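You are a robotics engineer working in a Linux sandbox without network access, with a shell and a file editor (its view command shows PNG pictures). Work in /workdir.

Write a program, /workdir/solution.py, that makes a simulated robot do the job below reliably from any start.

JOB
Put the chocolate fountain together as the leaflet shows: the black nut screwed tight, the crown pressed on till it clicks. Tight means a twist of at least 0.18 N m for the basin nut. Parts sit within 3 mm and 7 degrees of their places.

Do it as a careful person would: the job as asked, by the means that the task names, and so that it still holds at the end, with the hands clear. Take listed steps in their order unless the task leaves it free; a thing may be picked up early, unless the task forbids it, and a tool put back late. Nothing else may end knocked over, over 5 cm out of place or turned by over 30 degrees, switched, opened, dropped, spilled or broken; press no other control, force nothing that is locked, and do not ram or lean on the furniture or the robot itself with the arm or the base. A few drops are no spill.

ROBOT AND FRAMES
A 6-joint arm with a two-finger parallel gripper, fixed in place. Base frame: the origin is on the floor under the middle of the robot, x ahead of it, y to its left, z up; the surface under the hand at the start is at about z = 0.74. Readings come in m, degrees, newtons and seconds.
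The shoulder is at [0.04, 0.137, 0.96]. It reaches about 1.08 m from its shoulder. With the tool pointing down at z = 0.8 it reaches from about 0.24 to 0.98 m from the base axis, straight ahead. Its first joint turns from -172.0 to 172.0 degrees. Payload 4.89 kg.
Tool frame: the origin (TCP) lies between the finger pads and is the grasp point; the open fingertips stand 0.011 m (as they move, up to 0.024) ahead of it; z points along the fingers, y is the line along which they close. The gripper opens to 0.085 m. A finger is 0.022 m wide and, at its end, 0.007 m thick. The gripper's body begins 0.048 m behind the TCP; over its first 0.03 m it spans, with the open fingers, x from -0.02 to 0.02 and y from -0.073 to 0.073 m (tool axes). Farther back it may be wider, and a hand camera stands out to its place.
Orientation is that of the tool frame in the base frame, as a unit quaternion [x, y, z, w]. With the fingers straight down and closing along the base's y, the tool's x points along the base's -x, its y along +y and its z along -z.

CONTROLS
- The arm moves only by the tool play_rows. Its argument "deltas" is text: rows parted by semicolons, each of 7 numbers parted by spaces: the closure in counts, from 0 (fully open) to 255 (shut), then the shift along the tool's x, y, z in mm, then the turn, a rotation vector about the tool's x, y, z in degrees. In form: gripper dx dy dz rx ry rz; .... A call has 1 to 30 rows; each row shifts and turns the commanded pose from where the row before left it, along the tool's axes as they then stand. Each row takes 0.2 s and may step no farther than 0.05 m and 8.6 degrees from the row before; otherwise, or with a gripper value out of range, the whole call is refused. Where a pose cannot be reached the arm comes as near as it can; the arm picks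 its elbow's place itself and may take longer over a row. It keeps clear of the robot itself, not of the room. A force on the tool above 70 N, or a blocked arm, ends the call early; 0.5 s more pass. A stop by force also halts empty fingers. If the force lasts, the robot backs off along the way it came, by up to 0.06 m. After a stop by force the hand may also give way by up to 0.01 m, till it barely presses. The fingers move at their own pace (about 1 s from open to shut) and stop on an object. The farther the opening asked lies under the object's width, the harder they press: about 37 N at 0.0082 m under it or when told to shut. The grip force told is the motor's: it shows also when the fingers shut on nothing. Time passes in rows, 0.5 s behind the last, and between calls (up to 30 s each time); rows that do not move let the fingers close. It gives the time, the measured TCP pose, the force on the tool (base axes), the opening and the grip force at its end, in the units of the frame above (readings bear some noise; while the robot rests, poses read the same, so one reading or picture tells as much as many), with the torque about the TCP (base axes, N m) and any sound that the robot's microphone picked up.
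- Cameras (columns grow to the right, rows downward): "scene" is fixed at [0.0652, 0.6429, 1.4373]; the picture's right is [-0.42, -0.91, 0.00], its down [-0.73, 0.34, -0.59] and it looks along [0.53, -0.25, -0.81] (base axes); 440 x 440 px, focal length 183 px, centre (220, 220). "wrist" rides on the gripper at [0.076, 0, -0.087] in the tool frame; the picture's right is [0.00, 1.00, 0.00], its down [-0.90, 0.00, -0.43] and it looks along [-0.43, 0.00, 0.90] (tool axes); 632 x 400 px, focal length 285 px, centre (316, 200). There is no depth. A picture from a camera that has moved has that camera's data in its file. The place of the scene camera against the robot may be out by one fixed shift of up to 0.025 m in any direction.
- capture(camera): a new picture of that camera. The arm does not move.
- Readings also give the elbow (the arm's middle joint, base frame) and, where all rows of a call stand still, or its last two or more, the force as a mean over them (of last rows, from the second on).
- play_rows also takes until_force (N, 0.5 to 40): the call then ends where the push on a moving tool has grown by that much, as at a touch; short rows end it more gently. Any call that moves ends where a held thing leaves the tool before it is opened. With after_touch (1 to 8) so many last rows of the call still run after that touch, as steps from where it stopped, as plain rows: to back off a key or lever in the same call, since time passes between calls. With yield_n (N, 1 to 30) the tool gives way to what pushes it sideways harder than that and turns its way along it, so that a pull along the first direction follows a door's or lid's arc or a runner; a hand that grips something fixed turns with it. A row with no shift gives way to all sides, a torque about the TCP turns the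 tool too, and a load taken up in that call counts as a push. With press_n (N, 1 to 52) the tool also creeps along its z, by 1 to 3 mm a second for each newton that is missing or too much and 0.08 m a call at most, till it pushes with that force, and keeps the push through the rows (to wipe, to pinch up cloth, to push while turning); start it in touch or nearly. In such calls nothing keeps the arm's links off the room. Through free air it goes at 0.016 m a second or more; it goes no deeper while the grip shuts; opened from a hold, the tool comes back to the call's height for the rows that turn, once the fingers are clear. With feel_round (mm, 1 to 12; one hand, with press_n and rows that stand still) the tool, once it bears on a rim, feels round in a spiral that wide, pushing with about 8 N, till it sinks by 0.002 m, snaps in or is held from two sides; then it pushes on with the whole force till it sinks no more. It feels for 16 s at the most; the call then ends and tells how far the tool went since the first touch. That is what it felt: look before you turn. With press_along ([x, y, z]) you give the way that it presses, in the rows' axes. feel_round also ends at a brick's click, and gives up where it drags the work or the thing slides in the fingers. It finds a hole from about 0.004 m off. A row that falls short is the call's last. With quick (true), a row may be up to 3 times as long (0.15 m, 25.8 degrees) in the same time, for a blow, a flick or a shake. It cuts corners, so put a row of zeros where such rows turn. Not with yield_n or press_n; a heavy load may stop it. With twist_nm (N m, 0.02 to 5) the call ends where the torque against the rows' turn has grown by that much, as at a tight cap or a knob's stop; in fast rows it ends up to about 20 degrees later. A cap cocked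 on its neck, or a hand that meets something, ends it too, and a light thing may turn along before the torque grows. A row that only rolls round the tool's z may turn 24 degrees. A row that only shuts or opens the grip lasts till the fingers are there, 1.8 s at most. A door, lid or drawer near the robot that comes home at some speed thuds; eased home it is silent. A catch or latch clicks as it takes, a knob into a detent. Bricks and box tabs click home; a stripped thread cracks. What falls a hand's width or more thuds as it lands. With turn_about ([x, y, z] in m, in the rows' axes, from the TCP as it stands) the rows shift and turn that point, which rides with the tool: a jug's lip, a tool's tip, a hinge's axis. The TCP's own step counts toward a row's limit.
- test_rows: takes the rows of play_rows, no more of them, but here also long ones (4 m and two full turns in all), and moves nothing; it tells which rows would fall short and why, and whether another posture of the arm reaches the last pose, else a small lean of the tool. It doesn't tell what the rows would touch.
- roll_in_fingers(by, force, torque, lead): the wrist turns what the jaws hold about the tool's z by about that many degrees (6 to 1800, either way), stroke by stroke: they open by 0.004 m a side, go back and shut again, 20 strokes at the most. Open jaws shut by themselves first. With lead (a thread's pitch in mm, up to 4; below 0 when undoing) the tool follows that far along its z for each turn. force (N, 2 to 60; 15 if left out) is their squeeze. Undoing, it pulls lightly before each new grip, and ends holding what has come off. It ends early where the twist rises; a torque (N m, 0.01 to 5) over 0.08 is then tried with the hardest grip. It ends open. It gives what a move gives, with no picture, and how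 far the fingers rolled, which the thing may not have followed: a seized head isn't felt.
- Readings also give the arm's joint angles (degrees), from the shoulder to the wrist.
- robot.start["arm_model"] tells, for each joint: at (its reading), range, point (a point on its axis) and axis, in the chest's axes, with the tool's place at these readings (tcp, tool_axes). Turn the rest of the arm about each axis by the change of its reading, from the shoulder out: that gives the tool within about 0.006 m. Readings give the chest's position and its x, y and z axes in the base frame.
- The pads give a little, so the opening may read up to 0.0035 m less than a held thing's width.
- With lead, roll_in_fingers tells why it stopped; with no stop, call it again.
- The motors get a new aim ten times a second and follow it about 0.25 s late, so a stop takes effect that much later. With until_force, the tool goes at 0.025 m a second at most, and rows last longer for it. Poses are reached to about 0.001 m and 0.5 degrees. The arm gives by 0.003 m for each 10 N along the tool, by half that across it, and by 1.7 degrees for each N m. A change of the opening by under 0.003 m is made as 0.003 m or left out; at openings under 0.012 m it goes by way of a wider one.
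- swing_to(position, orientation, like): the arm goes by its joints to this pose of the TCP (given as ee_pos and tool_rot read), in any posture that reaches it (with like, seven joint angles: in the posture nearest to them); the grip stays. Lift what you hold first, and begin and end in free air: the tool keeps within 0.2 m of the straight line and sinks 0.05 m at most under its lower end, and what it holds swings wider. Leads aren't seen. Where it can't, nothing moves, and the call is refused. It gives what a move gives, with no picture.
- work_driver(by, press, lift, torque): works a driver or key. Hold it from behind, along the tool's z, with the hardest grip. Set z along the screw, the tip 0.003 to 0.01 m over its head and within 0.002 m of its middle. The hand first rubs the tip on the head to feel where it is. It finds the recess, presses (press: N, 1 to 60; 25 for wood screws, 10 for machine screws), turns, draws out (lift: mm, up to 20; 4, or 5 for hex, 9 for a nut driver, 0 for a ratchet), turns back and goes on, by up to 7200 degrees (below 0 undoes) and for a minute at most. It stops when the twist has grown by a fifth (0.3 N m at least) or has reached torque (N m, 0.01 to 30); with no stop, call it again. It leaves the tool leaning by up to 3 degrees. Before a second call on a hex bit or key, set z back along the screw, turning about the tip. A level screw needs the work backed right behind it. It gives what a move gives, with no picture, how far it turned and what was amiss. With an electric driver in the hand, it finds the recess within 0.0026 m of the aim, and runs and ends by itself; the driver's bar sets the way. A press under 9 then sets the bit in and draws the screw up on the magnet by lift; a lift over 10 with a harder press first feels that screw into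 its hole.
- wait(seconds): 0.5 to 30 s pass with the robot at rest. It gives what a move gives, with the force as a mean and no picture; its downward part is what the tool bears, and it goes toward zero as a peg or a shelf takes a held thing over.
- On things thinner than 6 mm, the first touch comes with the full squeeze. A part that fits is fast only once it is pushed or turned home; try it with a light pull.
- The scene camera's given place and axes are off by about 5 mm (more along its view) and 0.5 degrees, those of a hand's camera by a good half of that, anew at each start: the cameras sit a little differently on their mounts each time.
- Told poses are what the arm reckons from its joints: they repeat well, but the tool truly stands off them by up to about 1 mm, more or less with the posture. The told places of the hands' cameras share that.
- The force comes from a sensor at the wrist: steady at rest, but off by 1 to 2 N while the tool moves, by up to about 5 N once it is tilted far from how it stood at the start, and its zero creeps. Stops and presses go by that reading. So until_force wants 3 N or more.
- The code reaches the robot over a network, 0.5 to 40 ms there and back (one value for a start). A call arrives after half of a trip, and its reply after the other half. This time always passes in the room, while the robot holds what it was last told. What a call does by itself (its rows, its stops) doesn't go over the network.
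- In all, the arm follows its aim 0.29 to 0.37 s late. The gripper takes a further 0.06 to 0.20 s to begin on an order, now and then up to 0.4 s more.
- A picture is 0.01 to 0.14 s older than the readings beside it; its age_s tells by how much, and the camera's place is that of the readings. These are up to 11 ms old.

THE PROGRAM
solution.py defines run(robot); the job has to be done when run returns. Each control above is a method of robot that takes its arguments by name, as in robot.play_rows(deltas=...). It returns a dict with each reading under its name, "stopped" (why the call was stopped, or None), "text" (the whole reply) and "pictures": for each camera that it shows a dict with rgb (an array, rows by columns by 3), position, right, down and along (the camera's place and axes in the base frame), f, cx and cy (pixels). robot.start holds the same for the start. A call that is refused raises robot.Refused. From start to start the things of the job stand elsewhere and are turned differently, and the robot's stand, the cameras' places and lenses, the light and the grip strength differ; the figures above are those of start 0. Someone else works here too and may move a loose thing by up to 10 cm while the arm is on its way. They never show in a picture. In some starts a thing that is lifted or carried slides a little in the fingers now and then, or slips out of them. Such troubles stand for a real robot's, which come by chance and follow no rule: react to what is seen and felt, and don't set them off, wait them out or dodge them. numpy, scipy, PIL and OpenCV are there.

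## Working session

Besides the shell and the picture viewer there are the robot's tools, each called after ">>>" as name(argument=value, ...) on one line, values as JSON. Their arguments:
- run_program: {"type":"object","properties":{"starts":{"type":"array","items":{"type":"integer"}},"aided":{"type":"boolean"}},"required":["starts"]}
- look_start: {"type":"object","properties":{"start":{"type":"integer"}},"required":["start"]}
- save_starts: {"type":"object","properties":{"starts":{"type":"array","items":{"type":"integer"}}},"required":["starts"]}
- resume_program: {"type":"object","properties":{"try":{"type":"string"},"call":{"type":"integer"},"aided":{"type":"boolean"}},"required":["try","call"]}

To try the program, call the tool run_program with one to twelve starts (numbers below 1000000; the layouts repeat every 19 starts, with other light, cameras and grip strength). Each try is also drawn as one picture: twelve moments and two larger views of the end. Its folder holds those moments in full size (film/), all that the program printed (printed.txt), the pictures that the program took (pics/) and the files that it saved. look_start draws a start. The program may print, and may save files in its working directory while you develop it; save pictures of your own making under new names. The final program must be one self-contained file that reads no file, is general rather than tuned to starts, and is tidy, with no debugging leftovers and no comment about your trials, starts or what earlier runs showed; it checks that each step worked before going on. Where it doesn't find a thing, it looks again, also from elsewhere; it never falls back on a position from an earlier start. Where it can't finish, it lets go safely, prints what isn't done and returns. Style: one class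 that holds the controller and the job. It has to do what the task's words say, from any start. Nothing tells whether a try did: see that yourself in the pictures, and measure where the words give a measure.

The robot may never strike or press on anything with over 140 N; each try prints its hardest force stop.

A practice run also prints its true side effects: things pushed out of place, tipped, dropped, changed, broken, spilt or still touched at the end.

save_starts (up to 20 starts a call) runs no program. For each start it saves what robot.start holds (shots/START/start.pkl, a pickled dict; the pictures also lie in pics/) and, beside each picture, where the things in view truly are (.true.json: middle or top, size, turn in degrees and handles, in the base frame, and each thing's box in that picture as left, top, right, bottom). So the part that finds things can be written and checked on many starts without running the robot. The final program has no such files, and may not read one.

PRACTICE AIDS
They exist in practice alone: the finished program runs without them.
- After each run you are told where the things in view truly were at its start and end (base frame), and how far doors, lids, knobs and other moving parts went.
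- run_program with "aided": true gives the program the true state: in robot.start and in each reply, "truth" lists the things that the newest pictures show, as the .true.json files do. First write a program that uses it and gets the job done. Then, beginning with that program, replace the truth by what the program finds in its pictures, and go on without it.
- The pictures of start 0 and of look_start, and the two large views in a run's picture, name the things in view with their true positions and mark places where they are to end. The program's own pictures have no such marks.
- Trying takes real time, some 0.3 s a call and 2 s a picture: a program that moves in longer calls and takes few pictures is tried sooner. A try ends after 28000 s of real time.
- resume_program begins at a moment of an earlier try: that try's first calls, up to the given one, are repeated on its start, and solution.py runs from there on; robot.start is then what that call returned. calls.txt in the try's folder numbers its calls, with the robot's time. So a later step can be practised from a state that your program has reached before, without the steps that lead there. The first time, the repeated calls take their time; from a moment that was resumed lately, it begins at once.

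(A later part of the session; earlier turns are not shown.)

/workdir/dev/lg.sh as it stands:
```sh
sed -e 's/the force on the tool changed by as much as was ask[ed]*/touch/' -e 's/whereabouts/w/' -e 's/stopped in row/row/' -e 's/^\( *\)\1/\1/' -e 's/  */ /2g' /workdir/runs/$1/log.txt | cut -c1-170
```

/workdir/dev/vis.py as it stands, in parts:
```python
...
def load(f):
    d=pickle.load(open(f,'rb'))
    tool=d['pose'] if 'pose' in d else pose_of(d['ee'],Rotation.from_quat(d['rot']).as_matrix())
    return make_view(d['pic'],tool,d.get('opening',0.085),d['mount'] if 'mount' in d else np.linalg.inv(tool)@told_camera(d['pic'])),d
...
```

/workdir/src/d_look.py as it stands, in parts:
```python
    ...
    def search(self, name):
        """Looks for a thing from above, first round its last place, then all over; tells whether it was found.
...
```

>>> run_program(starts=[66,67,68,69,70,71,72,73,74,75,76,77], aided=true)

```text
start 66: the program ran to its end; ended at 546 s after 274 calls; force stops 0; side effects: none; picture: runs/035_start66/film.png
truly, at the start (base frame, m): fountain base middle [0.468, 0.503, 0.788], turned 10.0 degrees; fountain basin middle [0.221, 0.48, 0.761], turned -57.0 degrees; fountain tower middle [0.251, 0.655, 0.819], turned -52.0 degrees; white auger middle [0.695, 0.721, 0.835], turned -100.0 degrees; large fountain tier middle [0.742, 0.572, 0.761], turned 167.0 degrees; medium fountain tier middle [0.584, 0.689, 0.758], turned -85.0 degrees; small fountain tier middle [0.457, 0.726, 0.756], turned -107.0 degrees; basin nut middle [0.618, 0.511, 0.746], turned 130.0 degrees; fountain crown middle [0.1, 0.67, 0.756], turned -46.0 degrees
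truly, at the end (base frame, m): fountain base middle [0.467, 0.503, 0.788], turned 8.0 degrees; fountain basin middle [0.467, 0.506, 0.836], turned -78.0 degrees; fountain tower middle [0.467, 0.506, 0.897], turned -74.0 degrees; white auger middle [0.467, 0.505, 0.908], turned -100.0 degrees; large fountain tier middle [0.467, 0.507, 0.869], turned 137.0 degrees; medium fountain tier middle [0.467, 0.507, 0.907], turned -160.0 degrees; small fountain tier middle [0.467, 0.507, 0.943], turned -39.0 degrees; fountain crown middle [0.467, 0.506, 0.982], turned -84.0 degrees
truly, parts that move: pink box lid flap turns from 90 (shut) to 0 (open) degrees: 0 at the start, 0 to 0 on the way, 0 at the end; pink box left lid wing turns from 90 (shut) to 0 (open) degrees: 0 at the start, 0 to 0 on the way, 0 at the end; pink box lid turns from 90 (shut) to 0 (open) degrees: 0 at the start, 0 to 0 on the way, 0 at the end; pink box right lid wing turns from 90 (shut) to 0 (open) degrees: 0 at the start, 0 to 0 on the way, 0 at the end; pink box left back ear turns from 90 (shut) to 0 (open) degrees: 0 at the start, 0 to 0 on the way, 0 at the end; pink box back wall turns from 90 (shut) to 0 (open) degrees: -0 at the start, -0 to -0 on the way, -0 at the end; pink box right back ear turns from 90 (shut) to 0 (open) degrees: 0 at the start, 0 to 0 on the way, 0 at the end
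The basin is in place.
The nut is in place.
The tower is in place.
The auger is in place.
The large tier is in place.
The medium tier is in place.
The small tier is in place.
The crown is in place.
The fountain is together.

start 67: the program ran to its end; ended at 589 s after 287 calls; force stops 0; side effects: none; picture: runs/035_start67/film.png
truly, at the start (base frame, m): fountain base middle [0.376, 0.485, 0.788], turned 11.0 degrees; fountain basin middle [0.152, 0.427, 0.761], turned 132.0 degrees; fountain tower middle [0.107, 0.695, 0.819], turned -55.0 degrees; white auger middle [0.628, 0.727, 0.835], turned -92.0 degrees; large fountain tier middle [0.636, 0.484, 0.761], turned 14.0 degrees; medium fountain tier middle [0.474, 0.672, 0.758], turned -114.0 degrees; small fountain tier middle [0.334, 0.634, 0.756], turned -75.0 degrees; basin nut middle [0.506, 0.541, 0.746], turned -110.0 degrees; fountain crown middle [0.23, 0.619, 0.756], turned 122.0 degrees
truly, at the end (base frame, m): fountain base middle [0.371, 0.478, 0.788], turned 7.0 degrees; fountain basin middle [0.371, 0.481, 0.836], turned 100.0 degrees; fountain tower middle [0.37, 0.48, 0.897], turned -85.0 degrees; white auger middle [0.37, 0.48, 0.908], turned -92.0 degrees; large fountain tier middle [0.371, 0.48, 0.869], turned 6.0 degrees; medium fountain tier middle [0.37, 0.48, 0.908], turned 163.0 degrees; small fountain tier middle [0.37, 0.48, 0.943], turned 45.0 degrees; fountain crown middle [0.37, 0.48, 0.982], turned 107.0 degrees
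truly, parts that move: pink box lid flap turns from 90 (shut) to 0 (open) degrees: 0 at the start, 0 to 0 on the way, 0 at the end; pink box left lid wing turns from 90 (shut) to 0 (open) degrees: 0 at the start, 0 to 0 on the way, 0 at the end; pink box lid turns from 90 (shut) to 0 (open) degrees: 0 at the start, 0 to 0 on the way, 0 at the end; pink box right lid wing turns from 90 (shut) to 0 (open) degrees: 0 at the start, 0 to 0 on the way, 0 at the end; pink box back wall turns from 90 (shut) to 0 (open) degrees: -0 at the start, -0 to -0 on the way, -0 at the end; pink box right back ear turns from 90 (shut) to 0 (open) degrees: 0 at the start, 0 to 0 on the way, 0 at the end
The basin is in place.
The nut is in place.
The tower is in place.
The auger is in place.
The large tier is in place.
The medium tier is in place.
The small tier is in place.
The crown is in place.
The fountain is together.

start 68: the program ran to its end; ended at 542 s after 274 calls; force stops 0; side effects: none; picture: runs/035_start68/film.png
truly, at the start (base frame, m): fountain base middle [0.442, 0.509, 0.788], turned -158.0 degrees; fountain basin middle [0.2, 0.492, 0.761], turned -103.0 degrees; fountain tower middle [0.204, 0.645, 0.819], turned 38.0 degrees; white auger middle [0.675, 0.712, 0.835], turned -73.0 degrees; large fountain tier middle [0.692, 0.58, 0.761], turned -171.0 degrees; medium fountain tier middle [0.518, 0.698, 0.758], turned 146.0 degrees; small fountain tier middle [0.373, 0.7, 0.756], turned -86.0 degrees; basin nut middle [0.472, 0.33, 0.746], turned -180.0 degrees; fountain crown middle [0.123, 0.762, 0.756], turned 25.0 degrees
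truly, at the end (base frame, m): fountain base middle [0.442, 0.509, 0.788], turned -162.0 degrees; fountain basin middle [0.444, 0.506, 0.836], turned -126.0 degrees; fountain tower middle [0.443, 0.506, 0.897], turned 9.0 degrees; white auger middle [0.442, 0.506, 0.908], turned -73.0 degrees; large fountain tier middle [0.442, 0.506, 0.869], turned 152.0 degrees; medium fountain tier middle [0.442, 0.506, 0.908], turned 56.0 degrees; small fountain tier middle [0.443, 0.506, 0.943], turned -40.0 degrees; fountain crown middle [0.443, 0.506, 0.982], turned -12.0 degrees
truly, parts that move: pink box lid flap turns from 90 (shut) to 0 (open) degrees: 0 at the start, 0 to 0 on the way, 0 at the end; pink box left lid wing turns from 90 (shut) to 0 (open) degrees: 0 at the start, 0 to 0 on the way, 0 at the end; pink box lid turns from 90 (shut) to 0 (open) degrees: 0 at the start, 0 to 0 on the way, 0 at the end; pink box right lid wing turns from 90 (shut) to 0 (open) degrees: 0 at the start, 0 to 0 on the way, 0 at the end
The basin is in place.
The nut is in place.
The tower is in place.
The auger is in place.
The large tier is in place.
The medium tier is in place.
The small tier is in place.
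The crown is in place.
The fountain is together.

start 69: the program ran to its end; ended at 549 s after 275 calls; force stops 0; side effects: none; picture: runs/035_start69/film.png
truly, at the start (base frame, m): fountain base middle [0.431, 0.565, 0.788], turned 85.0 degrees; fountain basin middle [0.221, 0.535, 0.761], turned 177.0 degrees; fountain tower middle [0.257, 0.81, 0.819], turned 34.0 degrees; white auger middle [0.733, 0.731, 0.835], turned -90.0 degrees; large fountain tier middle [0.809, 0.578, 0.761], turned 1.0 degrees; medium fountain tier middle [0.627, 0.69, 0.758], turned -96.0 degrees; small fountain tier middle [0.487, 0.707, 0.756], turned 77.0 degrees; basin nut middle [0.533, 0.428, 0.746], turned 154.0 degrees; fountain crown middle [0.352, 0.722, 0.756], turned -160.0 degrees; pink box lid flap middle [0.06, 0.44, 0.741], turned to 0.0 degrees (shut 90.0, open 0.0); pink box lid middle [-0.042, 0.44, 0.741], turned to 0.0 degrees (shut 90.0, open 0.0); pink box left lid wing middle [-0.039, 0.537, 0.741], turned to 0.0 degrees (shut 90.0, open 0.0)
truly, at the end (base frame, m): fountain base middle [0.431, 0.565, 0.788], turned 81.0 degrees; fountain basin middle [0.427, 0.565, 0.836], turned 161.0 degrees; fountain tower middle [0.427, 0.565, 0.897], turned 11.0 degrees; white auger middle [0.427, 0.565, 0.908], turned -83.0 degrees; large fountain tier middle [0.427, 0.565, 0.869], turned 16.0 degrees; medium fountain tier middle [0.427, 0.565, 0.908], turned -149.0 degrees; small fountain tier middle [0.427, 0.565, 0.943], turned -73.0 degrees; fountain crown middle [0.427, 0.565, 0.982], turned 124.0 degrees
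truly, parts that move: pink box lid flap turns from 90 (shut) to 0 (open) degrees: 0 at the start, 0 to 0 on the way, 0 at the end; pink box lid turns from 90 (shut) to 0 (open) degrees: 0 at the start, 0 to 0 on the way, 0 at the end; pink box left lid wing turns from 90 (shut) to 0 (open) degrees: 0 at the start, 0 to 0 on the way, 0 at the end; pink box right lid wing turns from 90 (shut) to 0 (open) degrees: 0 at the start, 0 to 0 on the way, 0 at the end; pink box back wall turns from 90 (shut) to 0 (open) degrees: -0 at the start, -0 to -0 on the way, -0 at the end; pink box left back ear turns from 90 (shut) to 0 (open) degrees: 0 at the start, 0 to 0 on the way, 0 at the end; pink box right back ear turns from 90 (shut) to 0 (open) degrees: 0 at the start, 0 to 0 on the way, 0 at the end
The basin is in place.
The nut is in place.
The tower is in place.
The auger is in place.
The large tier is in place.
The medium tier is in place.
The small tier is in place.
The crown is in place.
The fountain is together.

start 70: the program ran to its end; ended at 713 s after 396 calls; force stops 0; side effects: none; picture: runs/035_start70/film.png
truly, at the start (base frame, m): fountain base middle [0.313, 0.567, 0.788], turned -6.0 degrees; fountain basin middle [0.138, 0.367, 0.761], turned 83.0 degrees; fountain tower middle [0.028, 0.619, 0.819], turned 117.0 degrees; white auger middle [0.57, 0.674, 0.835], turned -108.0 degrees; large fountain tier middle [0.519, 0.469, 0.761], turned -158.0 degrees; medium fountain tier middle [0.413, 0.716, 0.758], turned 1.0 degrees; small fountain tier middle [0.255, 0.721, 0.756], turned -78.0 degrees; basin nut middle [0.284, 0.423, 0.746], turned 121.0 degrees; fountain crown middle [0.001, 0.788, 0.756], turned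 101.0 degrees; auger stand middle [0.57, 0.674, 0.773], turned -18.0 degrees
truly, at the end (base frame, m): fountain base middle [0.312, 0.567, 0.788], turned -9.0 degrees; fountain basin middle [0.313, 0.57, 0.836], turned 90.0 degrees; fountain tower middle [0.314, 0.57, 0.897], turned 93.0 degrees; white auger middle [0.313, 0.57, 0.908], turned 6.0 degrees; large fountain tier middle [0.314, 0.57, 0.869], turned -143.0 degrees; medium fountain tier middle [0.313, 0.57, 0.907], turned 66.0 degrees; small fountain tier middle [0.314, 0.571, 0.943], turned -83.0 degrees; fountain crown middle [0.314, 0.57, 0.982], turned 71.0 degrees
truly, parts that move: pink box lid flap turns from 90 (shut) to 0 (open) degrees: 0 at the start, 0 to 0 on the way, 0 at the end; pink box left lid wing turns from 90 (shut) to 0 (open) degrees: 0 at the start, 0 to 0 on the way, 0 at the end; pink box lid turns from 90 (shut) to 0 (open) degrees: 0 at the start, 0 to 0 on the way, 0 at the end; pink box right lid wing turns from 90 (shut) to 0 (open) degrees: 0 at the start, 0 to 0 on the way, 0 at the end; pink box back wall turns from 90 (shut) to 0 (open) degrees: -0 at the start, -0 to -0 on the way, -0 at the end; pink box left back ear turns from 90 (shut) to 0 (open) degrees: 0 at the start, 0 to 0 on the way, 0 at the end; pink box right back ear turns from 90 (shut) to 0 (open) degrees: 0 at the start, 0 to 0 on the way, 0 at the end
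The basin is in place.
The nut is in place.
The tower is in place.
Trouble: the auger slipped out of the fingers.
Trouble: the auger slipped out of the fingers.
Trouble: the auger slipped out of the fingers.
The auger is in place.
The large tier is in place.
The medium tier is in place.
Trouble: the small tier slipped out of the fingers.
The small tier is in place.
The crown is in place.
The fountain is together.

start 71: the program ran to its end; ended at 542 s after 276 calls; force stops 0; side effects: none; picture: runs/035_start71/film.png
truly, at the start (base frame, m): fountain base middle [0.465, 0.568, 0.788], turned 2.0 degrees; fountain basin middle [0.241, 0.482, 0.761], turned -150.0 degrees; fountain tower middle [0.189, 0.801, 0.819], turned 128.0 degrees; white auger middle [0.793, 0.642, 0.835], turned -87.0 degrees; large fountain tier middle [0.676, 0.51, 0.761], turned -105.0 degrees; medium fountain tier middle [0.594, 0.667, 0.758], turned -82.0 degrees; small fountain tier middle [0.306, 0.665, 0.756], turned -113.0 degrees; basin nut middle [0.565, 0.43, 0.746], turned -88.0 degrees; fountain crown middle [0.178, 0.681, 0.756], turned 34.0 degrees
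truly, at the end (base frame, m): fountain base middle [0.464, 0.567, 0.788], turned -3.0 degrees; fountain basin middle [0.465, 0.57, 0.836], turned -171.0 degrees; fountain tower middle [0.465, 0.571, 0.897], turned 98.0 degrees; white auger middle [0.464, 0.571, 0.908], turned -73.0 degrees; large fountain tier middle [0.465, 0.571, 0.869], turned -97.0 degrees; medium fountain tier middle [0.465, 0.571, 0.907], turned -172.0 degrees; small fountain tier middle [0.465, 0.571, 0.943], turned -128.0 degrees; fountain crown middle [0.465, 0.571, 0.982], turned 11.0 degrees
truly, parts that move: pink box lid flap turns from 90 (shut) to 0 (open) degrees: 0 at the start, 0 to 0 on the way, 0 at the end; pink box left lid wing turns from 90 (shut) to 0 (open) degrees: 0 at the start, 0 to 0 on the way, 0 at the end; pink box lid turns from 90 (shut) to 0 (open) degrees: 0 at the start, 0 to 0 on the way, 0 at the end; pink box right lid wing turns from 90 (shut) to 0 (open) degrees: 0 at the start, 0 to 0 on the way, 0 at the end; pink box left back ear turns from 90 (shut) to 0 (open) degrees: 0 at the start, 0 to 0 on the way, 0 at the end; pink box back wall turns from 90 (shut) to 0 (open) degrees: -0 at the start, -0 to -0 on the way, -0 at the end; pink box right back ear turns from 90 (shut) to 0 (open) degrees: 0 at the start, 0 to 0 on the way, 0 at the end
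The basin is in place.
The nut is in place.
The tower is in place.
The auger is in place.
The large tier is in place.
The medium tier is in place.
The small tier is in place.
The crown is in place.
The fountain is together.

start 72: the program ran to its end; ended at 547 s after 274 calls; force stops 0; side effects: none; picture: runs/035_start72/film.png
truly, at the start (base frame, m): fountain base middle [0.334, 0.582, 0.788], turned -4.0 degrees; fountain basin middle [0.107, 0.524, 0.761], turned -88.0 degrees; fountain tower middle [0.083, 0.886, 0.819], turned 129.0 degrees; white auger middle [0.639, 0.805, 0.835], turned -73.0 degrees; large fountain tier middle [0.608, 0.53, 0.761], turned -96.0 degrees; medium fountain tier middle [0.501, 0.758, 0.758], turned -83.0 degrees; small fountain tier middle [0.326, 0.759, 0.756], turned -117.0 degrees; basin nut middle [0.451, 0.533, 0.746], turned 51.0 degrees; fountain crown middle [0.196, 0.754, 0.756], turned 90.0 degrees
truly, at the end (base frame, m): fountain base middle [0.334, 0.582, 0.788], turned -13.0 degrees; fountain basin middle [0.335, 0.585, 0.836], turned -122.0 degrees; fountain tower middle [0.335, 0.586, 0.897], turned 98.0 degrees; white auger middle [0.335, 0.586, 0.908], turned -66.0 degrees; large fountain tier middle [0.335, 0.586, 0.869], turned -82.0 degrees; medium fountain tier middle [0.335, 0.587, 0.907], turned -143.0 degrees; small fountain tier middle [0.335, 0.586, 0.943], turned -117.0 degrees; fountain crown middle [0.335, 0.586, 0.982], turned 37.0 degrees
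truly, parts that move: pink box lid flap turns from 90 (shut) to 0 (open) degrees: 0 at the start, 0 to 0 on the way, 0 at the end; pink box lid turns from 90 (shut) to 0 (open) degrees: 0 at the start, 0 to 0 on the way, 0 at the end; pink box left lid wing turns from 90 (shut) to 0 (open) degrees: 0 at the start, 0 to 0 on the way, 0 at the end; pink box right lid wing turns from 90 (shut) to 0 (open) degrees: 0 at the start, 0 to 0 on the way, 0 at the end; pink box back wall turns from 90 (shut) to 0 (open) degrees: -0 at the start, -0 to -0 on the way, -0 at the end; pink box left back ear turns from 90 (shut) to 0 (open) degrees: 0 at the start, 0 to 0 on the way, 0 at the end; pink box right back ear turns from 90 (shut) to 0 (open) degrees: 0 at the start, 0 to 0 on the way, 0 at the end
The basin is in place.
The nut is in place.
The tower is in place.
The auger is in place.
The large tier is in place.
The medium tier is in place.
The small tier is in place.
The crown is in place.
The fountain is together.

start 73: the program ran to its end; ended at 539 s after 274 calls; force stops 0; side effects: none; picture: runs/035_start73/film.png
truly, at the start (base frame, m): fountain base middle [0.395, 0.657, 0.788], turned -1.0 degrees; fountain basin middle [0.125, 0.629, 0.761], turned -115.0 degrees; fountain tower middle [0.236, 0.814, 0.819], turned 37.0 degrees; white auger middle [0.667, 0.784, 0.835], turned -99.0 degrees; large fountain tier middle [0.571, 0.451, 0.761], turned 15.0 degrees; medium fountain tier middle [0.561, 0.667, 0.758], turned -167.0 degrees; small fountain tier middle [0.517, 0.797, 0.756], turned -76.0 degrees; basin nut middle [0.687, 0.689, 0.746], turned 89.0 degrees; fountain crown middle [0.066, 0.833, 0.756], turned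 37.0 degrees; pink box lid flap middle [-0.04, 0.49, 0.741], turned to 0.0 degrees (shut 90.0, open 0.0)
truly, at the end (base frame, m): fountain base middle [0.395, 0.656, 0.788], turned -8.0 degrees; fountain basin middle [0.395, 0.661, 0.836], turned -148.0 degrees; fountain tower middle [0.394, 0.66, 0.897], turned 22.0 degrees; white auger middle [0.394, 0.659, 0.908], turned -90.0 degrees; large fountain tier middle [0.394, 0.66, 0.869], turned 37.0 degrees; medium fountain tier middle [0.395, 0.661, 0.908], turned 148.0 degrees; small fountain tier middle [0.394, 0.661, 0.942], turned -159.0 degrees; fountain crown middle [0.394, 0.66, 0.982], turned 8.0 degrees
truly, parts that move: pink box lid flap turns from 90 (shut) to 0 (open) degrees: 0 at the start, 0 to 0 on the way, 0 at the end; pink box lid turns from 90 (shut) to 0 (open) degrees: 0 at the start, 0 to 0 on the way, 0 at the end; pink box right lid wing turns from 90 (shut) to 0 (open) degrees: 0 at the start, 0 to 0 on the way, 0 at the end; pink box left lid wing turns from 90 (shut) to 0 (open) degrees: 0 at the start, 0 to 0 on the way, 0 at the end; pink box back wall turns from 90 (shut) to 0 (open) degrees: -0 at the start, -0 to -0 on the way, -0 at the end; pink box right back ear turns from 90 (shut) to 0 (open) degrees: 0 at the start, 0 to 0 on the way, 0 at the end; pink box left back ear turns from 90 (shut) to 0 (open) degrees: 0 at the start, 0 to 0 on the way, 0 at the end
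The basin is in place.
The nut is in place.
The tower is in place.
The auger is in place.
The large tier is in place.
The medium tier is in place.
The small tier is in place.
The crown is in place.
The fountain is together.

start 74: the program ran to its end; ended at 539 s after 275 calls; force stops 0; side effects: none; picture: runs/035_start74/film.png
truly, at the start (base frame, m): fountain base middle [0.384, 0.444, 0.788], turned 23.0 degrees; fountain basin middle [0.156, 0.539, 0.761], turned 176.0 degrees; fountain tower middle [0.264, 0.708, 0.819], turned -89.0 degrees; white auger middle [0.668, 0.71, 0.835], turned -117.0 degrees; large fountain tier middle [0.633, 0.577, 0.761], turned 91.0 degrees; medium fountain tier middle [0.493, 0.663, 0.758], turned -90.0 degrees; small fountain tier middle [0.351, 0.612, 0.756], turned -16.0 degrees; basin nut middle [0.571, 0.467, 0.746], turned 156.0 degrees; fountain crown middle [0.053, 0.776, 0.756], turned 160.0 degrees
truly, at the end (base frame, m): fountain base middle [0.383, 0.443, 0.788], turned 15.0 degrees; fountain basin middle [0.383, 0.445, 0.836], turned 151.0 degrees; fountain tower middle [0.383, 0.447, 0.897], turned -112.0 degrees; white auger middle [0.383, 0.445, 0.908], turned -118.0 degrees; large fountain tier middle [0.383, 0.447, 0.869], turned 38.0 degrees; medium fountain tier middle [0.383, 0.447, 0.908], turned 179.0 degrees; small fountain tier middle [0.383, 0.447, 0.943], turned 82.0 degrees; fountain crown middle [0.383, 0.447, 0.982], turned 115.0 degrees
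truly, parts that move: pink box left lid wing turns from 90 (shut) to 0 (open) degrees: 0 at the start, 0 to 0 on the way, 0 at the end; pink box lid turns from 90 (shut) to 0 (open) degrees: 0 at the start, 0 to 0 on the way, 0 at the end; pink box lid flap turns from 90 (shut) to 0 (open) degrees: 0 at the start, 0 to 0 on the way, 0 at the end; pink box left back ear turns from 90 (shut) to 0 (open) degrees: 0 at the start, 0 to 0 on the way, 0 at the end
The basin is in place.
The nut is in place.
The tower is in place.
The auger is in place.
The large tier is in place.
The medium tier is in place.
The small tier is in place.
The crown is in place.
The fountain is together.

start 75: the program ran to its end; ended at 571 s after 286 calls; force stops 0; side effects: none; picture: runs/035_start75/film.png
truly, at the start (base frame, m): fountain base middle [0.307, 0.449, 0.788], turned 14.0 degrees; fountain basin middle [0.065, 0.559, 0.761], turned -101.0 degrees; fountain tower middle [0.041, 0.72, 0.819], turned 0.0 degrees; white auger middle [0.62, 0.673, 0.835], turned -118.0 degrees; large fountain tier middle [0.593, 0.451, 0.761], turned 119.0 degrees; medium fountain tier middle [0.488, 0.636, 0.758], turned -115.0 degrees; small fountain tier middle [0.266, 0.668, 0.756], turned -84.0 degrees; basin nut middle [0.442, 0.477, 0.746], turned -123.0 degrees; fountain crown middle [0.143, 0.731, 0.756], turned -96.0 degrees; fountain leaflet middle [0.36, 0.884, 0.873], turned 0.0 degrees
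truly, at the end (base frame, m): fountain base middle [0.307, 0.449, 0.788], turned 9.0 degrees; fountain basin middle [0.307, 0.452, 0.836], turned -134.0 degrees; white auger middle [0.306, 0.451, 0.908], turned -118.0 degrees; large fountain tier middle [0.306, 0.452, 0.869], turned 112.0 degrees; medium fountain tier middle [0.306, 0.452, 0.908], turned -178.0 degrees; small fountain tier middle [0.307, 0.452, 0.943], turned -27.0 degrees; fountain crown middle [0.306, 0.452, 0.982], turned -125.0 degrees
truly, parts that move: pink box lid flap turns from 90 (shut) to 0 (open) degrees: 0 at the start, 0 to 0 on the way, 0 at the end; pink box left lid wing turns from 90 (shut) to 0 (open) degrees: 0 at the start, 0 to 0 on the way, 0 at the end; pink box lid turns from 90 (shut) to 0 (open) degrees: 0 at the start, 0 to 0 on the way, 0 at the end; pink box right lid wing turns from 90 (shut) to 0 (open) degrees: 0 at the start, 0 to 0 on the way, 0 at the end
The basin is in place.
The nut is in place.
The tower is in place.
The auger is in place.
The large tier is in place.
The medium tier is in place.
The small tier is in place.
The crown is in place.
The fountain is together.

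start 76: the program ran to its end; ended at 545 s after 276 calls; force stops 0; side effects: none; picture: runs/035_start76/film.png
truly, at the start (base frame, m): fountain base middle [0.492, 0.537, 0.788], turned -12.0 degrees; fountain basin middle [0.223, 0.529, 0.761], turned -45.0 degrees; fountain tower middle [0.386, 0.692, 0.819], turned 11.0 degrees; white auger middle [0.809, 0.721, 0.835], turned -95.0 degrees; large fountain tier middle [0.766, 0.494, 0.761], turned 36.0 degrees; medium fountain tier middle [0.689, 0.673, 0.758], turned -81.0 degrees; small fountain tier middle [0.542, 0.691, 0.756], turned 176.0 degrees; basin nut middle [0.813, 0.632, 0.746], turned -145.0 degrees; fountain crown middle [0.182, 0.787, 0.756], turned -41.0 degrees
truly, at the end (base frame, m): fountain base middle [0.491, 0.537, 0.788], turned -17.0 degrees; fountain basin middle [0.493, 0.54, 0.836], turned -65.0 degrees; fountain tower middle [0.493, 0.54, 0.897], turned -4.0 degrees; white auger middle [0.492, 0.54, 0.908], turned -95.0 degrees; large fountain tier middle [0.494, 0.54, 0.869], turned 37.0 degrees; medium fountain tier middle [0.493, 0.54, 0.908], turned -141.0 degrees; small fountain tier middle [0.493, 0.54, 0.943], turned -169.0 degrees; fountain crown middle [0.493, 0.54, 0.982], turned -78.0 degrees
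truly, parts that move: pink box lid flap turns from 90 (shut) to 0 (open) degrees: 0 at the start, 0 to 0 on the way, 0 at the end; pink box left lid wing turns from 90 (shut) to 0 (open) degrees: 0 at the start, 0 to 0 on the way, 0 at the end; pink box lid turns from 90 (shut) to 0 (open) degrees: 0 at the start, 0 to 0 on the way, 0 at the end; pink box right lid wing turns from 90 (shut) to 0 (open) degrees: 0 at the start, 0 to 0 on the way, 0 at the end; pink box back wall turns from 90 (shut) to 0 (open) degrees: -0 at the start, -0 to -0 on the way, -0 at the end; pink box left back ear turns from 90 (shut) to 0 (open) degrees: 0 at the start, 0 to 0 on the way, 0 at the end
The basin is in place.
The nut is in place.
The tower is in place.
The auger is in place.
The large tier is in place.
The medium tier is in place.
The small tier is in place.
The crown is in place.
The fountain is together.

start 77: the program ran to its end; ended at 554 s after 274 calls; force stops 0; side effects: none; picture: runs/035_start77/film.png
truly, at the start (base frame, m): fountain base middle [0.755, -0.069, 0.788], turned -123.0 degrees; fountain basin middle [0.676, 0.134, 0.761], turned 128.0 degrees; fountain tower middle [0.828, 0.218, 0.819], turned -139.0 degrees; white auger middle [1.13, -0.068, 0.835], turned -136.0 degrees; large fountain tier middle [0.867, -0.229, 0.761], turned 15.0 degrees; medium fountain tier middle [0.95, -0.023, 0.758], turned -144.0 degrees; small fountain tier middle [0.794, 0.355, 0.756], turned -144.0 degrees; fountain crown middle [0.827, 0.063, 0.756], turned -14.0 degrees
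truly, at the end (base frame, m): fountain base middle [0.754, -0.069, 0.788], turned -129.0 degrees; fountain basin middle [0.757, -0.071, 0.836], turned 111.0 degrees; fountain tower middle [0.758, -0.07, 0.897], turned -162.0 degrees; white auger middle [0.757, -0.071, 0.908], turned -151.0 degrees; large fountain tier middle [0.757, -0.07, 0.869], turned -23.0 degrees; medium fountain tier middle [0.758, -0.07, 0.907], turned -77.0 degrees; small fountain tier middle [0.758, -0.07, 0.943], turned -175.0 degrees; fountain crown middle [0.758, -0.07, 0.982], turned 39.0 degrees
truly, parts that move: pink box lid flap turns from 90 (shut) to 0 (open) degrees: 0 at the start, 0 to 0 on the way, 0 at the end; pink box left lid wing turns from 90 (shut) to 0 (open) degrees: 0 at the start, 0 to 0 on the way, 0 at the end; pink box lid turns from 90 (shut) to 0 (open) degrees: 0 at the start, 0 to 0 on the way, 0 at the end; pink box right lid wing turns from 90 (shut) to 0 (open) degrees: 0 at the start, 0 to 0 on the way, 0 at the end; pink box left back ear turns from 90 (shut) to 0 (open) degrees: 0 at the start, 0 to 0 on the way, 0 at the end; pink box back wall turns from 90 (shut) to 0 (open) degrees: -0 at the start, -0 to -0 on the way, -0 at the end
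The basin is in place.
The nut is in place.
The tower is in place.
The auger is in place.
The large tier is in place.
The medium tier is in place.
The small tier is in place.
The crown is in place.
The fountain is together.
```

```bash
cd /workdir; bash dev/lg.sh 035_start67 | sed -n 1,45p | cut -c1-150; bash dev/lg.sh 035_start70 | sed -n '/^install auger/,/^install large/p' | grep -vE "^ *->" | cut -c1-150
```

```text
survey p11 mount [ 75.3 1.9 -84.1] table 0.7394 fixtures 2 bas[-0.2 0.3 0. ] bas[ 0. -0. -0.2] lar[-0.1 0.2 -0.7] tow[-0.2 -0.2 -1.1] med[ 0.2 -0.2 -0
install basin c33 t42
 pick basin c33 t42
  plan_pick lean 0 width 7 spare 20 
  w p12 basin there 0.78/388 err[ 0.3 -0.2 -0.2] 
  w p13 basin there 0.79/389 err[ 0.4 -0.3 0.2] 
  w p14 basin there 0.80/315 err[-0. -0.5 0.3] 
 put_on basin c46 t89
  w p15 base there 0.77/252 err[0. 0. 0.] | g0.82 d6.6 a0.2 rel[76.5 -5.5 36.9] err[-0.3 -0.5 -0.1] tilt 1/0 
  w p16 base there 0.64/79 err[-0.1 0.1 -0.1] | g0.82 d0.1 a0.0 rel[-0.1 -0. 37.5] err[ 0.3 0. -0.6] tilt 0/0 
  lower basin c52 t98
    ! c54 row 11: touch F [-0.2, 0.6, -1.9] Tz 0.01 gap 0.0045
   w p17 base there 0.67/111 err[-0.1 0.2 -0.1] | g0.80 d0.5 a0.4 rel[-0.8 -0.3 0.2] err[ 0.4 -0.1 -0.9] tilt 0/0 
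   -> True
  -> True
  w p18 base there 0.73/467 err[-1.1 0.3 -0.2] 
 measure_seat basin True 0.76/388 lost False err[ 0.3 0.2 -0.2] tilt 0/0 
 -> True
install nut c60 t108
 pick nut c60 t108
  plan_pick lean 10 width 34 spare 20 
  w p19 nut there 0.69/149 err[-0.4 -0. -0.2] 
  w p20 nut there 0.69/150 err[-0.4 -0.2 -0.2] 
  w p21 nut there 0.64/180 err[-0.3 0. -0.2] 
 put_on nut c73 t128
  w p22 base there 0.85/531 err[-1.1 0.1 -0.1] | g0.58 d1.1 a0.5 rel[ 0.1 2.1 27.5] err[ 0.4 0.1 -1.7] tilt 0/0 
  w p23 base there 0.85/523 err[-1.1 0.1 -0.1] | g0.63 d1.0 a0.7 rel[ 0.4 0.4 27.8] err[ 0.7 0.4 -1.4] tilt 1/0 
  lower nut c79 t137
    ! c81 row 5: touch F [0.9, 0.7, 0.1] Tz -0.02 gap 0.0333
   w p24 base there 0.74/542 err[-1.2 0.3 -0. ] | g0.57 d1.3 a1.6 rel[ 0.3 -0.3 10. ] err[-0.3 0.1 -1.1] tilt 2/1 
    ! c84 row 2: touch F [-3.4, 0.5, 2.2] Tz 0.03 gap 0.0328
   w p25 base moved 0.71/489 err[-1. 0.1 -0.1] | g0.59 d0.4 a0.9 rel[ 0.8 -0.1 -0.3] err[-0.7 -0. -0.6] tilt 1/0 
   -> False
  w p26 base there 0.87/524 err[-0.5 0. -0.2] | g0.59 d0.3 a0.7 rel[-0.2 2.4 27.4] err[-0.2 0.3 -1. ] tilt 1/1 
  w p27 base there 0.87/512 err[-0.4 0. -0.2] | g0.61 d0.1 a0.2 rel[-0.1 0.2 28.1] err[ 0. 0.2 -1.3] tilt 0/0 
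  lower nut c92 t169
    ! c94 row 9: touch F [-0.1, -0.5, -0.2] Tz 0.02 gap 0.0328
   w p28 base there 0.84/487 err[0.1 0. 0.1] | g0.62 d1.0 a0.6 rel[-0.3 -0.4 0.2] err[-0.7 -0.4 0.2] tilt 0/0 
   -> True
  -> True
  w p29 base there 0.83/585 err[ 0.3 0. -0.2] 
 measure_seat nut True 0.82/137 lost False err[-0.2 -0. -0.3] tilt 0/0 
 -> True
tighten c100 t179
 w p30 base there 0.78/664 err[ 0.3 0.2 -0.3] 
install auger c135 t287
 pick auger c135 t287
  plan_pick lean 0 width 13 spare 20 
  w p37 auger there 0.74/136 err[-0.1 -0.3 -1.3] 
  w p38 auger there 0.75/137 err[-0.8 -0.7 -0.3] 
  w p39 auger there 0.70/182 err[-0.5 -0.7 -0.3] 
 put_on auger c148 t309
   ! c150 row 8: the held thing left the tool; the commanded pose is thud F [-0.2, -1.2, 0.2] Tz 0.04 gap 0.0
  EXC put_on RuntimeError('the auger slipped out of the fingers')
 EXC install RuntimeError('the auger slipped out of the fingers')
install auger c150 t319
 find_lost auger c150 t319
  search auger c152 t322
   locate p41 auger True err[ 0.7 0.5 -0.6] tilt 90/90 (5.2s)
   locate p43 auger True err[ 1. -0. 0.3] tilt 90/90 
 pick auger c164 t349
  plan_pick lean -90 width 22 spare 10 
  w p44 auger there 0.30/156 err[1.2 0.1 0.3] 
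  w p45 auger there 0.27/156 err[1.5 0.5 0.4] 
   ! c173 row 4: touch F [-0.6, -1.1, -0.2] Tz 0.03 gap 0.0328
  w p46 auger there 0.31/158 err[ 1.5 0.4 -0.3] 
  plan_pick lean -90 width 22 spare 10 
  w p47 auger there 0.36/151 err[1.1 0.5 0.4] 
  w p48 auger there 0.35/151 err[1.1 0.4 0.5] 
   ! c184 row 5: touch F [0.3, -0.8, 0.2] Tz 0.03 gap 0.0328
  w p49 auger there 0.28/166 err[ 0.8 -0. 1. ] 
 put_on auger c189 t376
 set_down c189 t376
   ! c191 row 30: the held thing left the tool; the commanded pose is thud F [-0.8, -1.4, -0.2] Tz 0.02 gap 0.0
  EXC set_down RuntimeError('the auger slipped out of the fingers')
 EXC install RuntimeError('the auger slipped out of the fingers')
install auger c191 t386
 find_lost auger c191 t386
  search auger c193 t390
   locate p52 auger True err[ 0.1 -0. 1.4] tilt 90/90 
   locate p54 auger True err[-0.1 -0.2 -0.4] tilt 90/90 (3.6s)
 pick auger c205 t403
  plan_pick lean -62 width 13 spare 20 
  w p55 auger there 0.27/104 err[-0.3 0.2 0.4] 
  w p56 auger there 0.22/82 err[-0.4 -0.3 0.4] 
  w p57 auger there 0.34/67 err[-0.2 0.8 0.5] 
 put_on auger c219 t422
   ! c221 row 4: the held thing left the tool; the commanded pose is F [-0.6, -1.8, -2.1] Tz 0.04 gap 0.0
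  EXC put_on RuntimeError('the auger slipped out of the fingers')
 EXC install RuntimeError('the auger slipped out of the fingers')
install auger c221 t427
 find_lost auger c221 t427
  search auger c223 t430
   locate p60 auger True err[ 0.7 -0.7 -0.6] tilt 90/90 
   locate p62 auger True err[0.5 0.4 0.4] tilt 90/90 (5.0s)
 pick auger c235 t448
  plan_pick lean -62 width 13 spare 20 
  w p63 auger there 0.28/122 err[0.6 0.8 0.3] 
  w p64 auger there 0.19/82 err[0.4 0.7 0.3] 
  w p65 auger there 0.22/67 err[0.5 0.4 0.4] 
 put_on auger c249 t470
  w p67 base there 0.54/144 err[0.2 0.6 0.7] | g0.63 d0.4 a0.6 rel[ 0.7 0.5 171.3] err[-1.6 -0.6 0. ] tilt 1/1 
  w p68 base there 0.54/149 err[0.5 0.7 1.7] | g0.59 d0.4 a0.4 rel[ -2.9 -0.3 170.8] err[-1.8 -0.7 -0.5] tilt 1/0 
  lower auger c255 t482
    ! c258 row 16: touch F [-2.4, 0.8, 1.1] Tz 0.15 gap 0.013
   w p69 base there 0.70/173 err[ 0.6 0.3 -0.1] | g0.55 d0.0 a0.0 rel[ 1.1 -0.2 0.7] err[ 0.7 0.1 -0.4] tilt 0/0 
  w p70 base there 0.63/239 err[0.7 0.4 0.8] 
 measure_seat auger True 0.46/19 lost False err[ 0.2 0.3 -0.2] tilt 0/0 
install large tier c264 t500
```

```bash
cd /workdir; cat > dev/seats.py <<'E'
import glob,pickle,sys,numpy as np,math
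rows=[]
for d in sorted(glob.glob('/workdir/runs/*/')):
    run=d.split('/')[-2]
    if int(run[:3])<int(sys.argv[1]) or run[:3]=='034': continue
    ps=sorted(glob.glob(d+'p[0-9]*.pkl'))
    if not ps: continue
    p=pickle.load(open(ps[-1],'rb')); T=p['T']
    if len(p['done'])<7: continue
    a=math.radians(T['base']['yaw']+90); ax=np.array(T['base']['centre'][:2])+0.003*np.array([math.cos(a),math.sin(a)])
    names=['basin','nut','tower','auger','large tier','medium tier','small tier','crown']
    off=[np.linalg.norm(np.array(T[n]['centre'][:2])-ax)*1e3 for n in names]; tl=[T[n]['tilt'] for n in names]
    rows.append(off+tl)
    if max(off[:1]+off[2:])>2.1: print(run,np.round(off,1),tl)
rows=np.array(rows); print(len(rows)); print(rows.mean(0).round(1)); print(np.percentile(rows,90,axis=0).round(1)); print(rows.max(0).round(1))
E
python dev/seats.py 23
```

```text
023_start0 [1.1 0.9 2.1 1.4 2.1 2.2 2.1 2.1] [0, 0, 0, 0, 0, 1, 0, 0]
023_start9 [0.2 0.2 1.2 1.6 1.2 1.2 2.2 1.2] [0, 0, 0, 0, 2, 0, 1, 0]
024_start40 [0.3 0.3 1.3 0.3 1.3 2.3 1.3 1.3] [0, 0, 0, 0, 0, 1, 0, 0]
028_start52 [1.3 0.9 1.3 0.1 1.3 2.1 2.1 1.3] [0, 0, 0, 0, 1, 1, 1, 0]
028_start53 [1.2 0.6 2.2 0.6 2.2 2.2 2.2 2.2] [0, 0, 0, 0, 0, 1, 1, 0]
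033_start56 [1.4 0.4 1.4 0.4 2.4 1.4 1.4 1.4] [0, 0, 0, 0, 1, 1, 1, 0]
033_start62 [0.3 0.3 2.5 1.6 2.3 2.5 2.5 2.5] [0, 0, 0, 0, 1, 0, 1, 0]
035_start72 [0.3 0.7 1.1 1.1 1.1 2.1 1.1 1.1] [0, 0, 0, 1, 0, 0, 0, 0]
035_start73 [2.1 0.4 1.8 1.4 1.8 2.1 2.5 1.8] [0, 0, 0, 0, 0, 1, 1, 0]
035_start76 [1.1 0.9 1.1 0.2 2.1 1.1 1.1 1.1] [0, 0, 0, 0, 1, 1, 0, 0]
49
[0.8 0.4 1.1 0.8 1.2 1.1 1.2 1.1 0.  0.  0.  0.  0.6 0.7 0.6 0. ]
[1.4 0.8 1.6 1.3 1.8 2.1 2.1 1.6 0.  0.  0.  0.  1.  1.  1.  0. ]
[2.1 0.9 2.5 1.6 2.4 2.5 2.5 2.5 0.  0.  0.  1.  2.  1.  2.  0. ]
```

```bash
cd /workdir; cat > dev/t36.py <<'E'
import glob,pickle,sys,numpy as np,math,re
np.set_printoptions(suppress=True,precision=1)
for d in sorted(glob.glob('/workdir/runs/*/')):
    run=d.split('/')[-2]
    if int(run[:3])<23 or run[:3]=='034': continue
    try: L=open(d+'log.txt').read()
    except: continue
    m=re.search(r'whereabouts p(\d+) base[^\n]*\n[^\n]*\n[^\n]*\n *whereabouts p(\d+) base[^\n]*\n *measure_seat tower True',L)
    if not m: continue
    ps=sorted(glob.glob(d+'p[0-9]*.pkl'))
    def off(f):
        p=pickle.load(open(f,'rb')); T=p['T']
        a=math.radians(T['base']['yaw']+90); ax=np.array(T['base']['centre'][:2])+0.003*np.array([math.cos(a),math.sin(a)])
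        ax=(ax+T['nut']['centre'][:2])/2
        return (np.array(T['tower']['centre'][:2])-ax)*1e3,ax,p
    o1,ax,p=off(d+'p%03d.pkl'%int(m[1])); o2,_,_=off(d+'p%03d.pkl'%int(m[2])); o3,_,_=off(ps[-1])
    held=p['pose']@p['held'][1]
    print(run[:3],run[9:].rjust(3),'base err',(p['things']['base'][:2,3]-ax)*1e3,'believed',(held[:2,3]-p['things']['base'][:2,3])*1e3,'held',o1,'released',o2,'end',o3,'%.1f %.1f %.1f'%tuple(map(np.linalg.norm,(o1,o2,o3))))
E
python dev/t36.py
```

```text
023   0 base err [1.4 0.5] believed [0.8 0.6] held [1.  0.6] released [2.  0.6] end [2.  0.6] 1.2 2.1 2.1
023   1 base err [-1.   0.4] believed [0.  0.2] held [-1.2  0.9] released [-1.2  0.9] end [-0.2  0.9] 1.5 1.5 0.9
023  10 base err [0.5 0.2] believed [0.7 0.9] held [0.2 0. ] released [0.2 0. ] end [0.2 1. ] 0.2 0.2 1.0
023  13 base err [ 0.1 -0. ] believed [-0.5 -0. ] held [-0.8  0. ] released [-0.8  0. ] end [-0.8 -1. ] 0.8 0.8 1.3
023  16 base err [0.2 1.3] believed [0.8 0.1] held [0.9 1. ] released [0.9 1. ] end [0.9 1. ] 1.3 1.3 1.3
023   3 base err [ 0.6 -0.4] believed [ 0.5 -0.2] held [ 0.4 -1. ] released [ 0.4 -1. ] end [0.4 0. ] 1.1 1.1 0.4
023   7 base err [-0.2 -0.5] believed [0.9 1.3] held [0.3 0.2] released [0.3 0.2] end [-0.7  0.2] 0.4 0.4 0.7
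023   9 base err [ 0.5 -0.4] believed [ 0.9 -0. ] held [0.1 0. ] released [1.1 0. ] end [1.1 0. ] 0.1 1.1 1.1
024  38 base err [1.  0.7] believed [-1.2 -0.1] held [0.  1.1] released [0.  1.1] end [ 0.  -0.9] 1.1 1.1 0.9
024  39 base err [-1.  -1.2] believed [0.1 0.8] held [ 0.3 -0.1] released [ 0.3 -0.1] end [-0.7 -0.1] 0.3 0.3 0.7
024  40 base err [ 0.6 -0.7] believed [ 1.3 -0.2] held [ 1.2 -1. ] released [2.2 0. ] end [1.2 0. ] 1.5 2.2 1.2
024  41 base err [1. 0.] believed [ 0.7 -0. ] held [1.9 0. ] released [0.9 0. ] end [-0.1  0. ] 1.9 0.9 0.1
024  42 base err [-0.1 -0.8] believed [0.7 0.3] held [ 0.  -0.9] released [ 0.  -0.9] end [0.  0.1] 0.9 0.9 0.1
024  43 base err [1.5 0.1] believed [0.6 0. ] held [1. 0.] released [1. 0.] end [-1. -1.] 1.0 1.0 1.4
024  44 base err [0.4 0.3] believed [-0.5  0.6] held [ 0.1 -0. ] released [0.1 1. ] end [ 0.1 -0. ] 0.1 1.0 0.1
024  45 base err [0.3 0. ] believed [0.7 0.5] held [0.8 0.7] released [0.8 0.7] end [0.8 0.7] 1.1 1.1 1.1
024  46 base err [ 0.5 -0.1] believed [-1.1  0.9] held [0.1 1.1] released [-0.9  1.1] end [-0.9  0.1] 1.1 1.4 0.9
024  47 base err [0.3 0.3] believed [ 0.3 -0.4] held [ 0.2 -1. ] released [ 0.2 -1. ] end [0.2 0. ] 1.0 1.0 0.2
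024  48 base err [-0.9 -0.8] believed [0.3 0.5] held [0.3 1. ] released [0.3 0. ] end [0.3 1. ] 1.1 0.3 1.1
028  46 base err [0.1 1.1] believed [ 0.4 -0.5] held [-0.8  1. ] released [0.2 1. ] end [-0.8  1. ] 1.3 1.0 1.3
028  49 base err [0.3 0.2] believed [2.  0.5] held [ 0.6 -0.1] released [ 0.6 -0.1] end [ 0.6 -0.1] 0.6 0.6 0.6
028  50 base err [-0.  -0.4] believed [ 0.2 -0.8] held [-0.  -1.2] released [-0.  -1.2] end [-0.  -0.2] 1.2 1.2 0.2
028  51 base err [0.5 1.2] believed [0.4 0.2] held [0.2 0. ] released [0.2 1. ] end [0.2 1. ] 0.2 1.1 1.1
028  52 base err [0.5 0.6] believed [0.6 0.4] held [0.4 0. ] released [0.4 0. ] end [0.4 1. ] 0.4 0.4 1.1
028  53 base err [0.1 1. ] believed [0.2 0.7] held [-0.3  1. ] released [-0.3  2. ] end [-0.3  2. ] 1.1 2.1 2.1
029  49 base err [-0.1  0.5] believed [0.4 0.8] held [-0.1  0.9] released [-0.1  0.9] end [-0.1  0.9] 0.9 0.9 0.9
029  54 base err [-0.2  1.5] believed [0.9 1. ] held [-0.  2.] released [-0.  2.] end [-1.  1.] 2.0 2.0 1.4
029  55 base err [ 0.5 -0.4] believed [-0.1 -0.7] held [ 0.9 -0.4] released [ 0.9 -0.4] end [ 0.9 -0.4] 1.0 1.0 1.0
029  57 base err [-0.2 -0.4] believed [-0.4  0.4] held [-1.   0.1] released [-1.   0.1] end [0.  0.1] 1.0 1.0 0.1
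029  58 base err [-0.6 -0.5] believed [ 0.1 -0. ] held [-0.7 -0.1] released [-0.7 -0.1] end [-0.7 -0.1] 0.7 0.7 0.7
033  56 base err [1.2 0.7] believed [-0.   0.7] held [1.2 0. ] released [1.2 0. ] end [1.2 0. ] 1.2 1.2 1.2
033  59 base err [ 1.5 -0. ] believed [0.2 1.2] held [1.2 0. ] released [1.2 1. ] end [1.2 0. ] 1.2 1.6 1.2
033  60 base err [ 0.3 -0.7] believed [1.2 0.2] held [ 0.9 -1. ] released [ 0.9 -1. ] end [ 0.9 -1. ] 1.3 1.3 1.3
033  61 base err [ 0.6 -0.9] believed [1.5 0.7] held [ 0.7 -0.1] released [ 1.7 -0.1] end [ 1.7 -0.1] 0.7 1.7 1.7
033  62 base err [-0.8  0.7] believed [-1.  -0.5] held [-1.1  0. ] released [-1.1  0. ] end [-2.1  1. ] 1.1 1.1 2.4
033  63 base err [0.7 0.3] believed [0.9 0.2] held [ 1.1 -0. ] released [ 1.1 -0. ] end [ 1.1 -0. ] 1.1 1.1 1.1
033  64 base err [-0.5  0.2] believed [-0.1 -0.1] held [-0.8 -0.1] released [-0.8 -0.1] end [ 0.2 -0.1] 0.8 0.8 0.2
033  65 base err [ 0.8 -0.5] believed [-1.4  1. ] held [-1.   0.1] released [-1.   1.1] end [-1.   1.1] 1.0 1.5 1.5
035  66 base err [0.3 0.6] believed [0.3 0.3] held [0.2 0. ] released [0.2 0. ] end [0.2 0. ] 0.2 0.2 0.2
035  67 base err [-0.4 -0.1] believed [ 0.3 -0.8] held [-0.8 -1. ] released [-0.8 -1. ] end [-0.8 -1. ] 1.3 1.3 1.3
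035  68 base err [1. 0.] believed [ 1. -0.] held [1.  0.9] released [1.  0.9] end [ 0.  -0.1] 1.4 1.4 0.1
035  69 base err [-1.3 -0.1] believed [0.3 1.4] held [-1.   0.8] released [-0.   0.8] end [-1.  -0.2] 1.3 0.8 1.0
035  70 base err [ 0.5 -0. ] believed [0.4 1.1] held [0.3 0. ] released [0.3 0. ] end [1.3 0. ] 0.3 0.3 1.3
035  71 base err [0.7 0.2] believed [0.3 0.7] held [0.9 1. ] released [0.9 1. ] end [0.9 1. ] 1.4 1.4 1.4
035  72 base err [ 0.7 -0. ] believed [0.9 1. ] held [0.7 0. ] released [0.7 0. ] end [0.7 1. ] 0.7 0.7 1.2
035  73 base err [0.3 1.8] believed [0.2 0.3] held [-1.2  1. ] released [-1.2  1. ] end [-1.2  1. ] 1.6 1.6 1.6
035  74 base err [ 0.4 -0.8] believed [ 0.9 -0. ] held [ 0.4 -0.9] released [ 1.4 -0.9] end [0.4 1.1] 1.0 1.7 1.1
035  75 base err [ 0.6 -0.1] believed [1.  0.7] held [1.7 0. ] released [0.7 0. ] end [-0.3  0. ] 1.7 0.7 0.3
035  76 base err [0.8 0.1] believed [1.  0.3] held [1.1 0.6] released [1.1 0.6] end [1.1 0.6] 1.2 1.2 1.2
035  77 base err [ 0.5 -0.6] believed [0.5 0.3] held [ 0.3 -0.1] released [ 0.3 -0.1] end [1.3 0.9] 0.3 0.3 1.6
```

```bash
cd /workdir; bash dev/lg.sh 035_start66 | grep -A5 "lower tower"; python - <<'E'
import re
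L=open('/workdir/runs/035_start66/log.txt').read()
m=re.search(r'lower tower.*?whereabouts p(\d+)',L,re.S); import pickle; print(pickle.load(open('/workdir/runs/035_start66/p%03d.pkl'%int(m[1]),'rb'))['call'])
E
cat src/*.py > solution.py; cat >> solution.py <<'E'

def run(robot):
    R=Rotation.from_quat(robot.start['tool_rot']).as_matrix()
    def go(v):
        d=R.T@np.array(v,float); r=robot.play_rows(deltas='255 %.2f %.2f %.2f 0 0 0;255 0 0 0 0 0 0;255 0 0 0 0 0 0'%tuple(d))
        c=robot.capture(camera='wrist'); T={t['name']:t for t in c['truth']}
        print(r['force'][:2],[(k[-5:],T[k]['centre'][:2],T[k]['tilt']) for k in ('fountain base','fountain tower') if k in T])
    go([0,0,1])
    for v in [[2,0,0]]*4+[[-4,0,0]]*4: go(v)
E
```

```text
  lower tower c124 t280
    ! c126 row 11: touch F [1.0, 0.5, 0.4] Tz -0.02 gap 0.0309
   w p34 base there 0.84/276 err[0.9 0.8 1. ] | g0.70 d1.0 a0.1 rel[-0.3 -0. 0.1] err[0. 0.7 0.1] tilt 0/0 
   -> True
  -> True
  w p35 base there 0.72/586 err[0.9 0.7 0.9] 
127
```

>>> resume_program(try="runs/035_start66", call=127, aided=true)

```text
start 66: the program ran to its end; ended at 297 s after 18 calls; force stops 0; side effects: fount tower is still touched; picture: runs/036_start66/film.png
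truly, at the start (base frame, m): fountain base middle [0.468, 0.503, 0.788], turned 10.0 degrees; fountain basin middle [0.221, 0.48, 0.761], turned -57.0 degrees; fountain tower middle [0.251, 0.655, 0.819], turned -52.0 degrees; white auger middle [0.695, 0.721, 0.835], turned -100.0 degrees; large fountain tier middle [0.742, 0.572, 0.761], turned 167.0 degrees; medium fountain tier middle [0.584, 0.689, 0.758], turned -85.0 degrees; small fountain tier middle [0.457, 0.726, 0.756], turned -107.0 degrees; basin nut middle [0.618, 0.511, 0.746], turned 130.0 degrees; fountain crown middle [0.1, 0.67, 0.756], turned -46.0 degrees
truly, at the end (base frame, m): fountain base middle [0.467, 0.503, 0.788], turned 8.0 degrees; fountain basin middle [0.467, 0.506, 0.836], turned -78.0 degrees; fountain tower middle [0.462, 0.506, 0.898], turned -73.0 degrees; white auger middle [0.695, 0.721, 0.835], turned -100.0 degrees; large fountain tier middle [0.742, 0.572, 0.761], turned 167.0 degrees; medium fountain tier middle [0.584, 0.689, 0.758], turned -85.0 degrees; small fountain tier middle [0.457, 0.726, 0.756], turned -107.0 degrees; fountain crown middle [0.1, 0.67, 0.756], turned -46.0 degrees; auger stand middle [0.695, 0.721, 0.773], turned -10.0 degrees; fountain leaflet middle [0.576, 0.893, 0.873], turned 0.0 degrees
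truly, parts that move: pink box lid flap turns from 90 (shut) to 0 (open) degrees: 0 at the start, 0 to 0 on the way, 0 at the end; pink box left lid wing turns from 90 (shut) to 0 (open) degrees: 0 at the start, 0 to 0 on the way, 0 at the end; pink box lid turns from 90 (shut) to 0 (open) degrees: 0 at the start, 0 to 0 on the way, 0 at the end; pink box right lid wing turns from 90 (shut) to 0 (open) degrees: 0 at the start, 0 to 0 on the way, 0 at the end; pink box left back ear turns from 90 (shut) to 0 (open) degrees: 0 at the start, 0 to 0 on the way, 0 at the end; pink box back wall turns from 90 (shut) to 0 (open) degrees: -0 at the start, -0 to -0 on the way, -0 at the end; pink box right back ear turns from 90 (shut) to 0 (open) degrees: 0 at the start, 0 to 0 on the way, 0 at the end
[0.7, 0.3] [(' base', [0.467, 0.503], 0), ('tower', [0.466, 0.506], 0)]
[-0.4, 0.4] [(' base', [0.467, 0.503], 0), ('tower', [0.468, 0.506], 0)]
[-1.9, 1.5] [(' base', [0.467, 0.503], 0), ('tower', [0.469, 0.506], 1)]
[-2.7, 1.8] [(' base', [0.467, 0.503], 0), ('tower', [0.47, 0.506], 2)]
[-2.8, 1.9] [(' base', [0.467, 0.503], 0), ('tower', [0.471, 0.507], 3)]
[0.4, 1.2] [(' base', [0.467, 0.503], 0), ('tower', [0.469, 0.506], 2)]
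[2.0, 0.8] [(' base', [0.467, 0.503], 0), ('tower', [0.466, 0.506], 1)]
[2.4, -1.0] [(' base', [0.467, 0.503], 0), ('tower', [0.464, 0.506], 1)]
[3.3, -1.7] [(' base', [0.467, 0.503], 0), ('tower', [0.462, 0.506], 3)]
```

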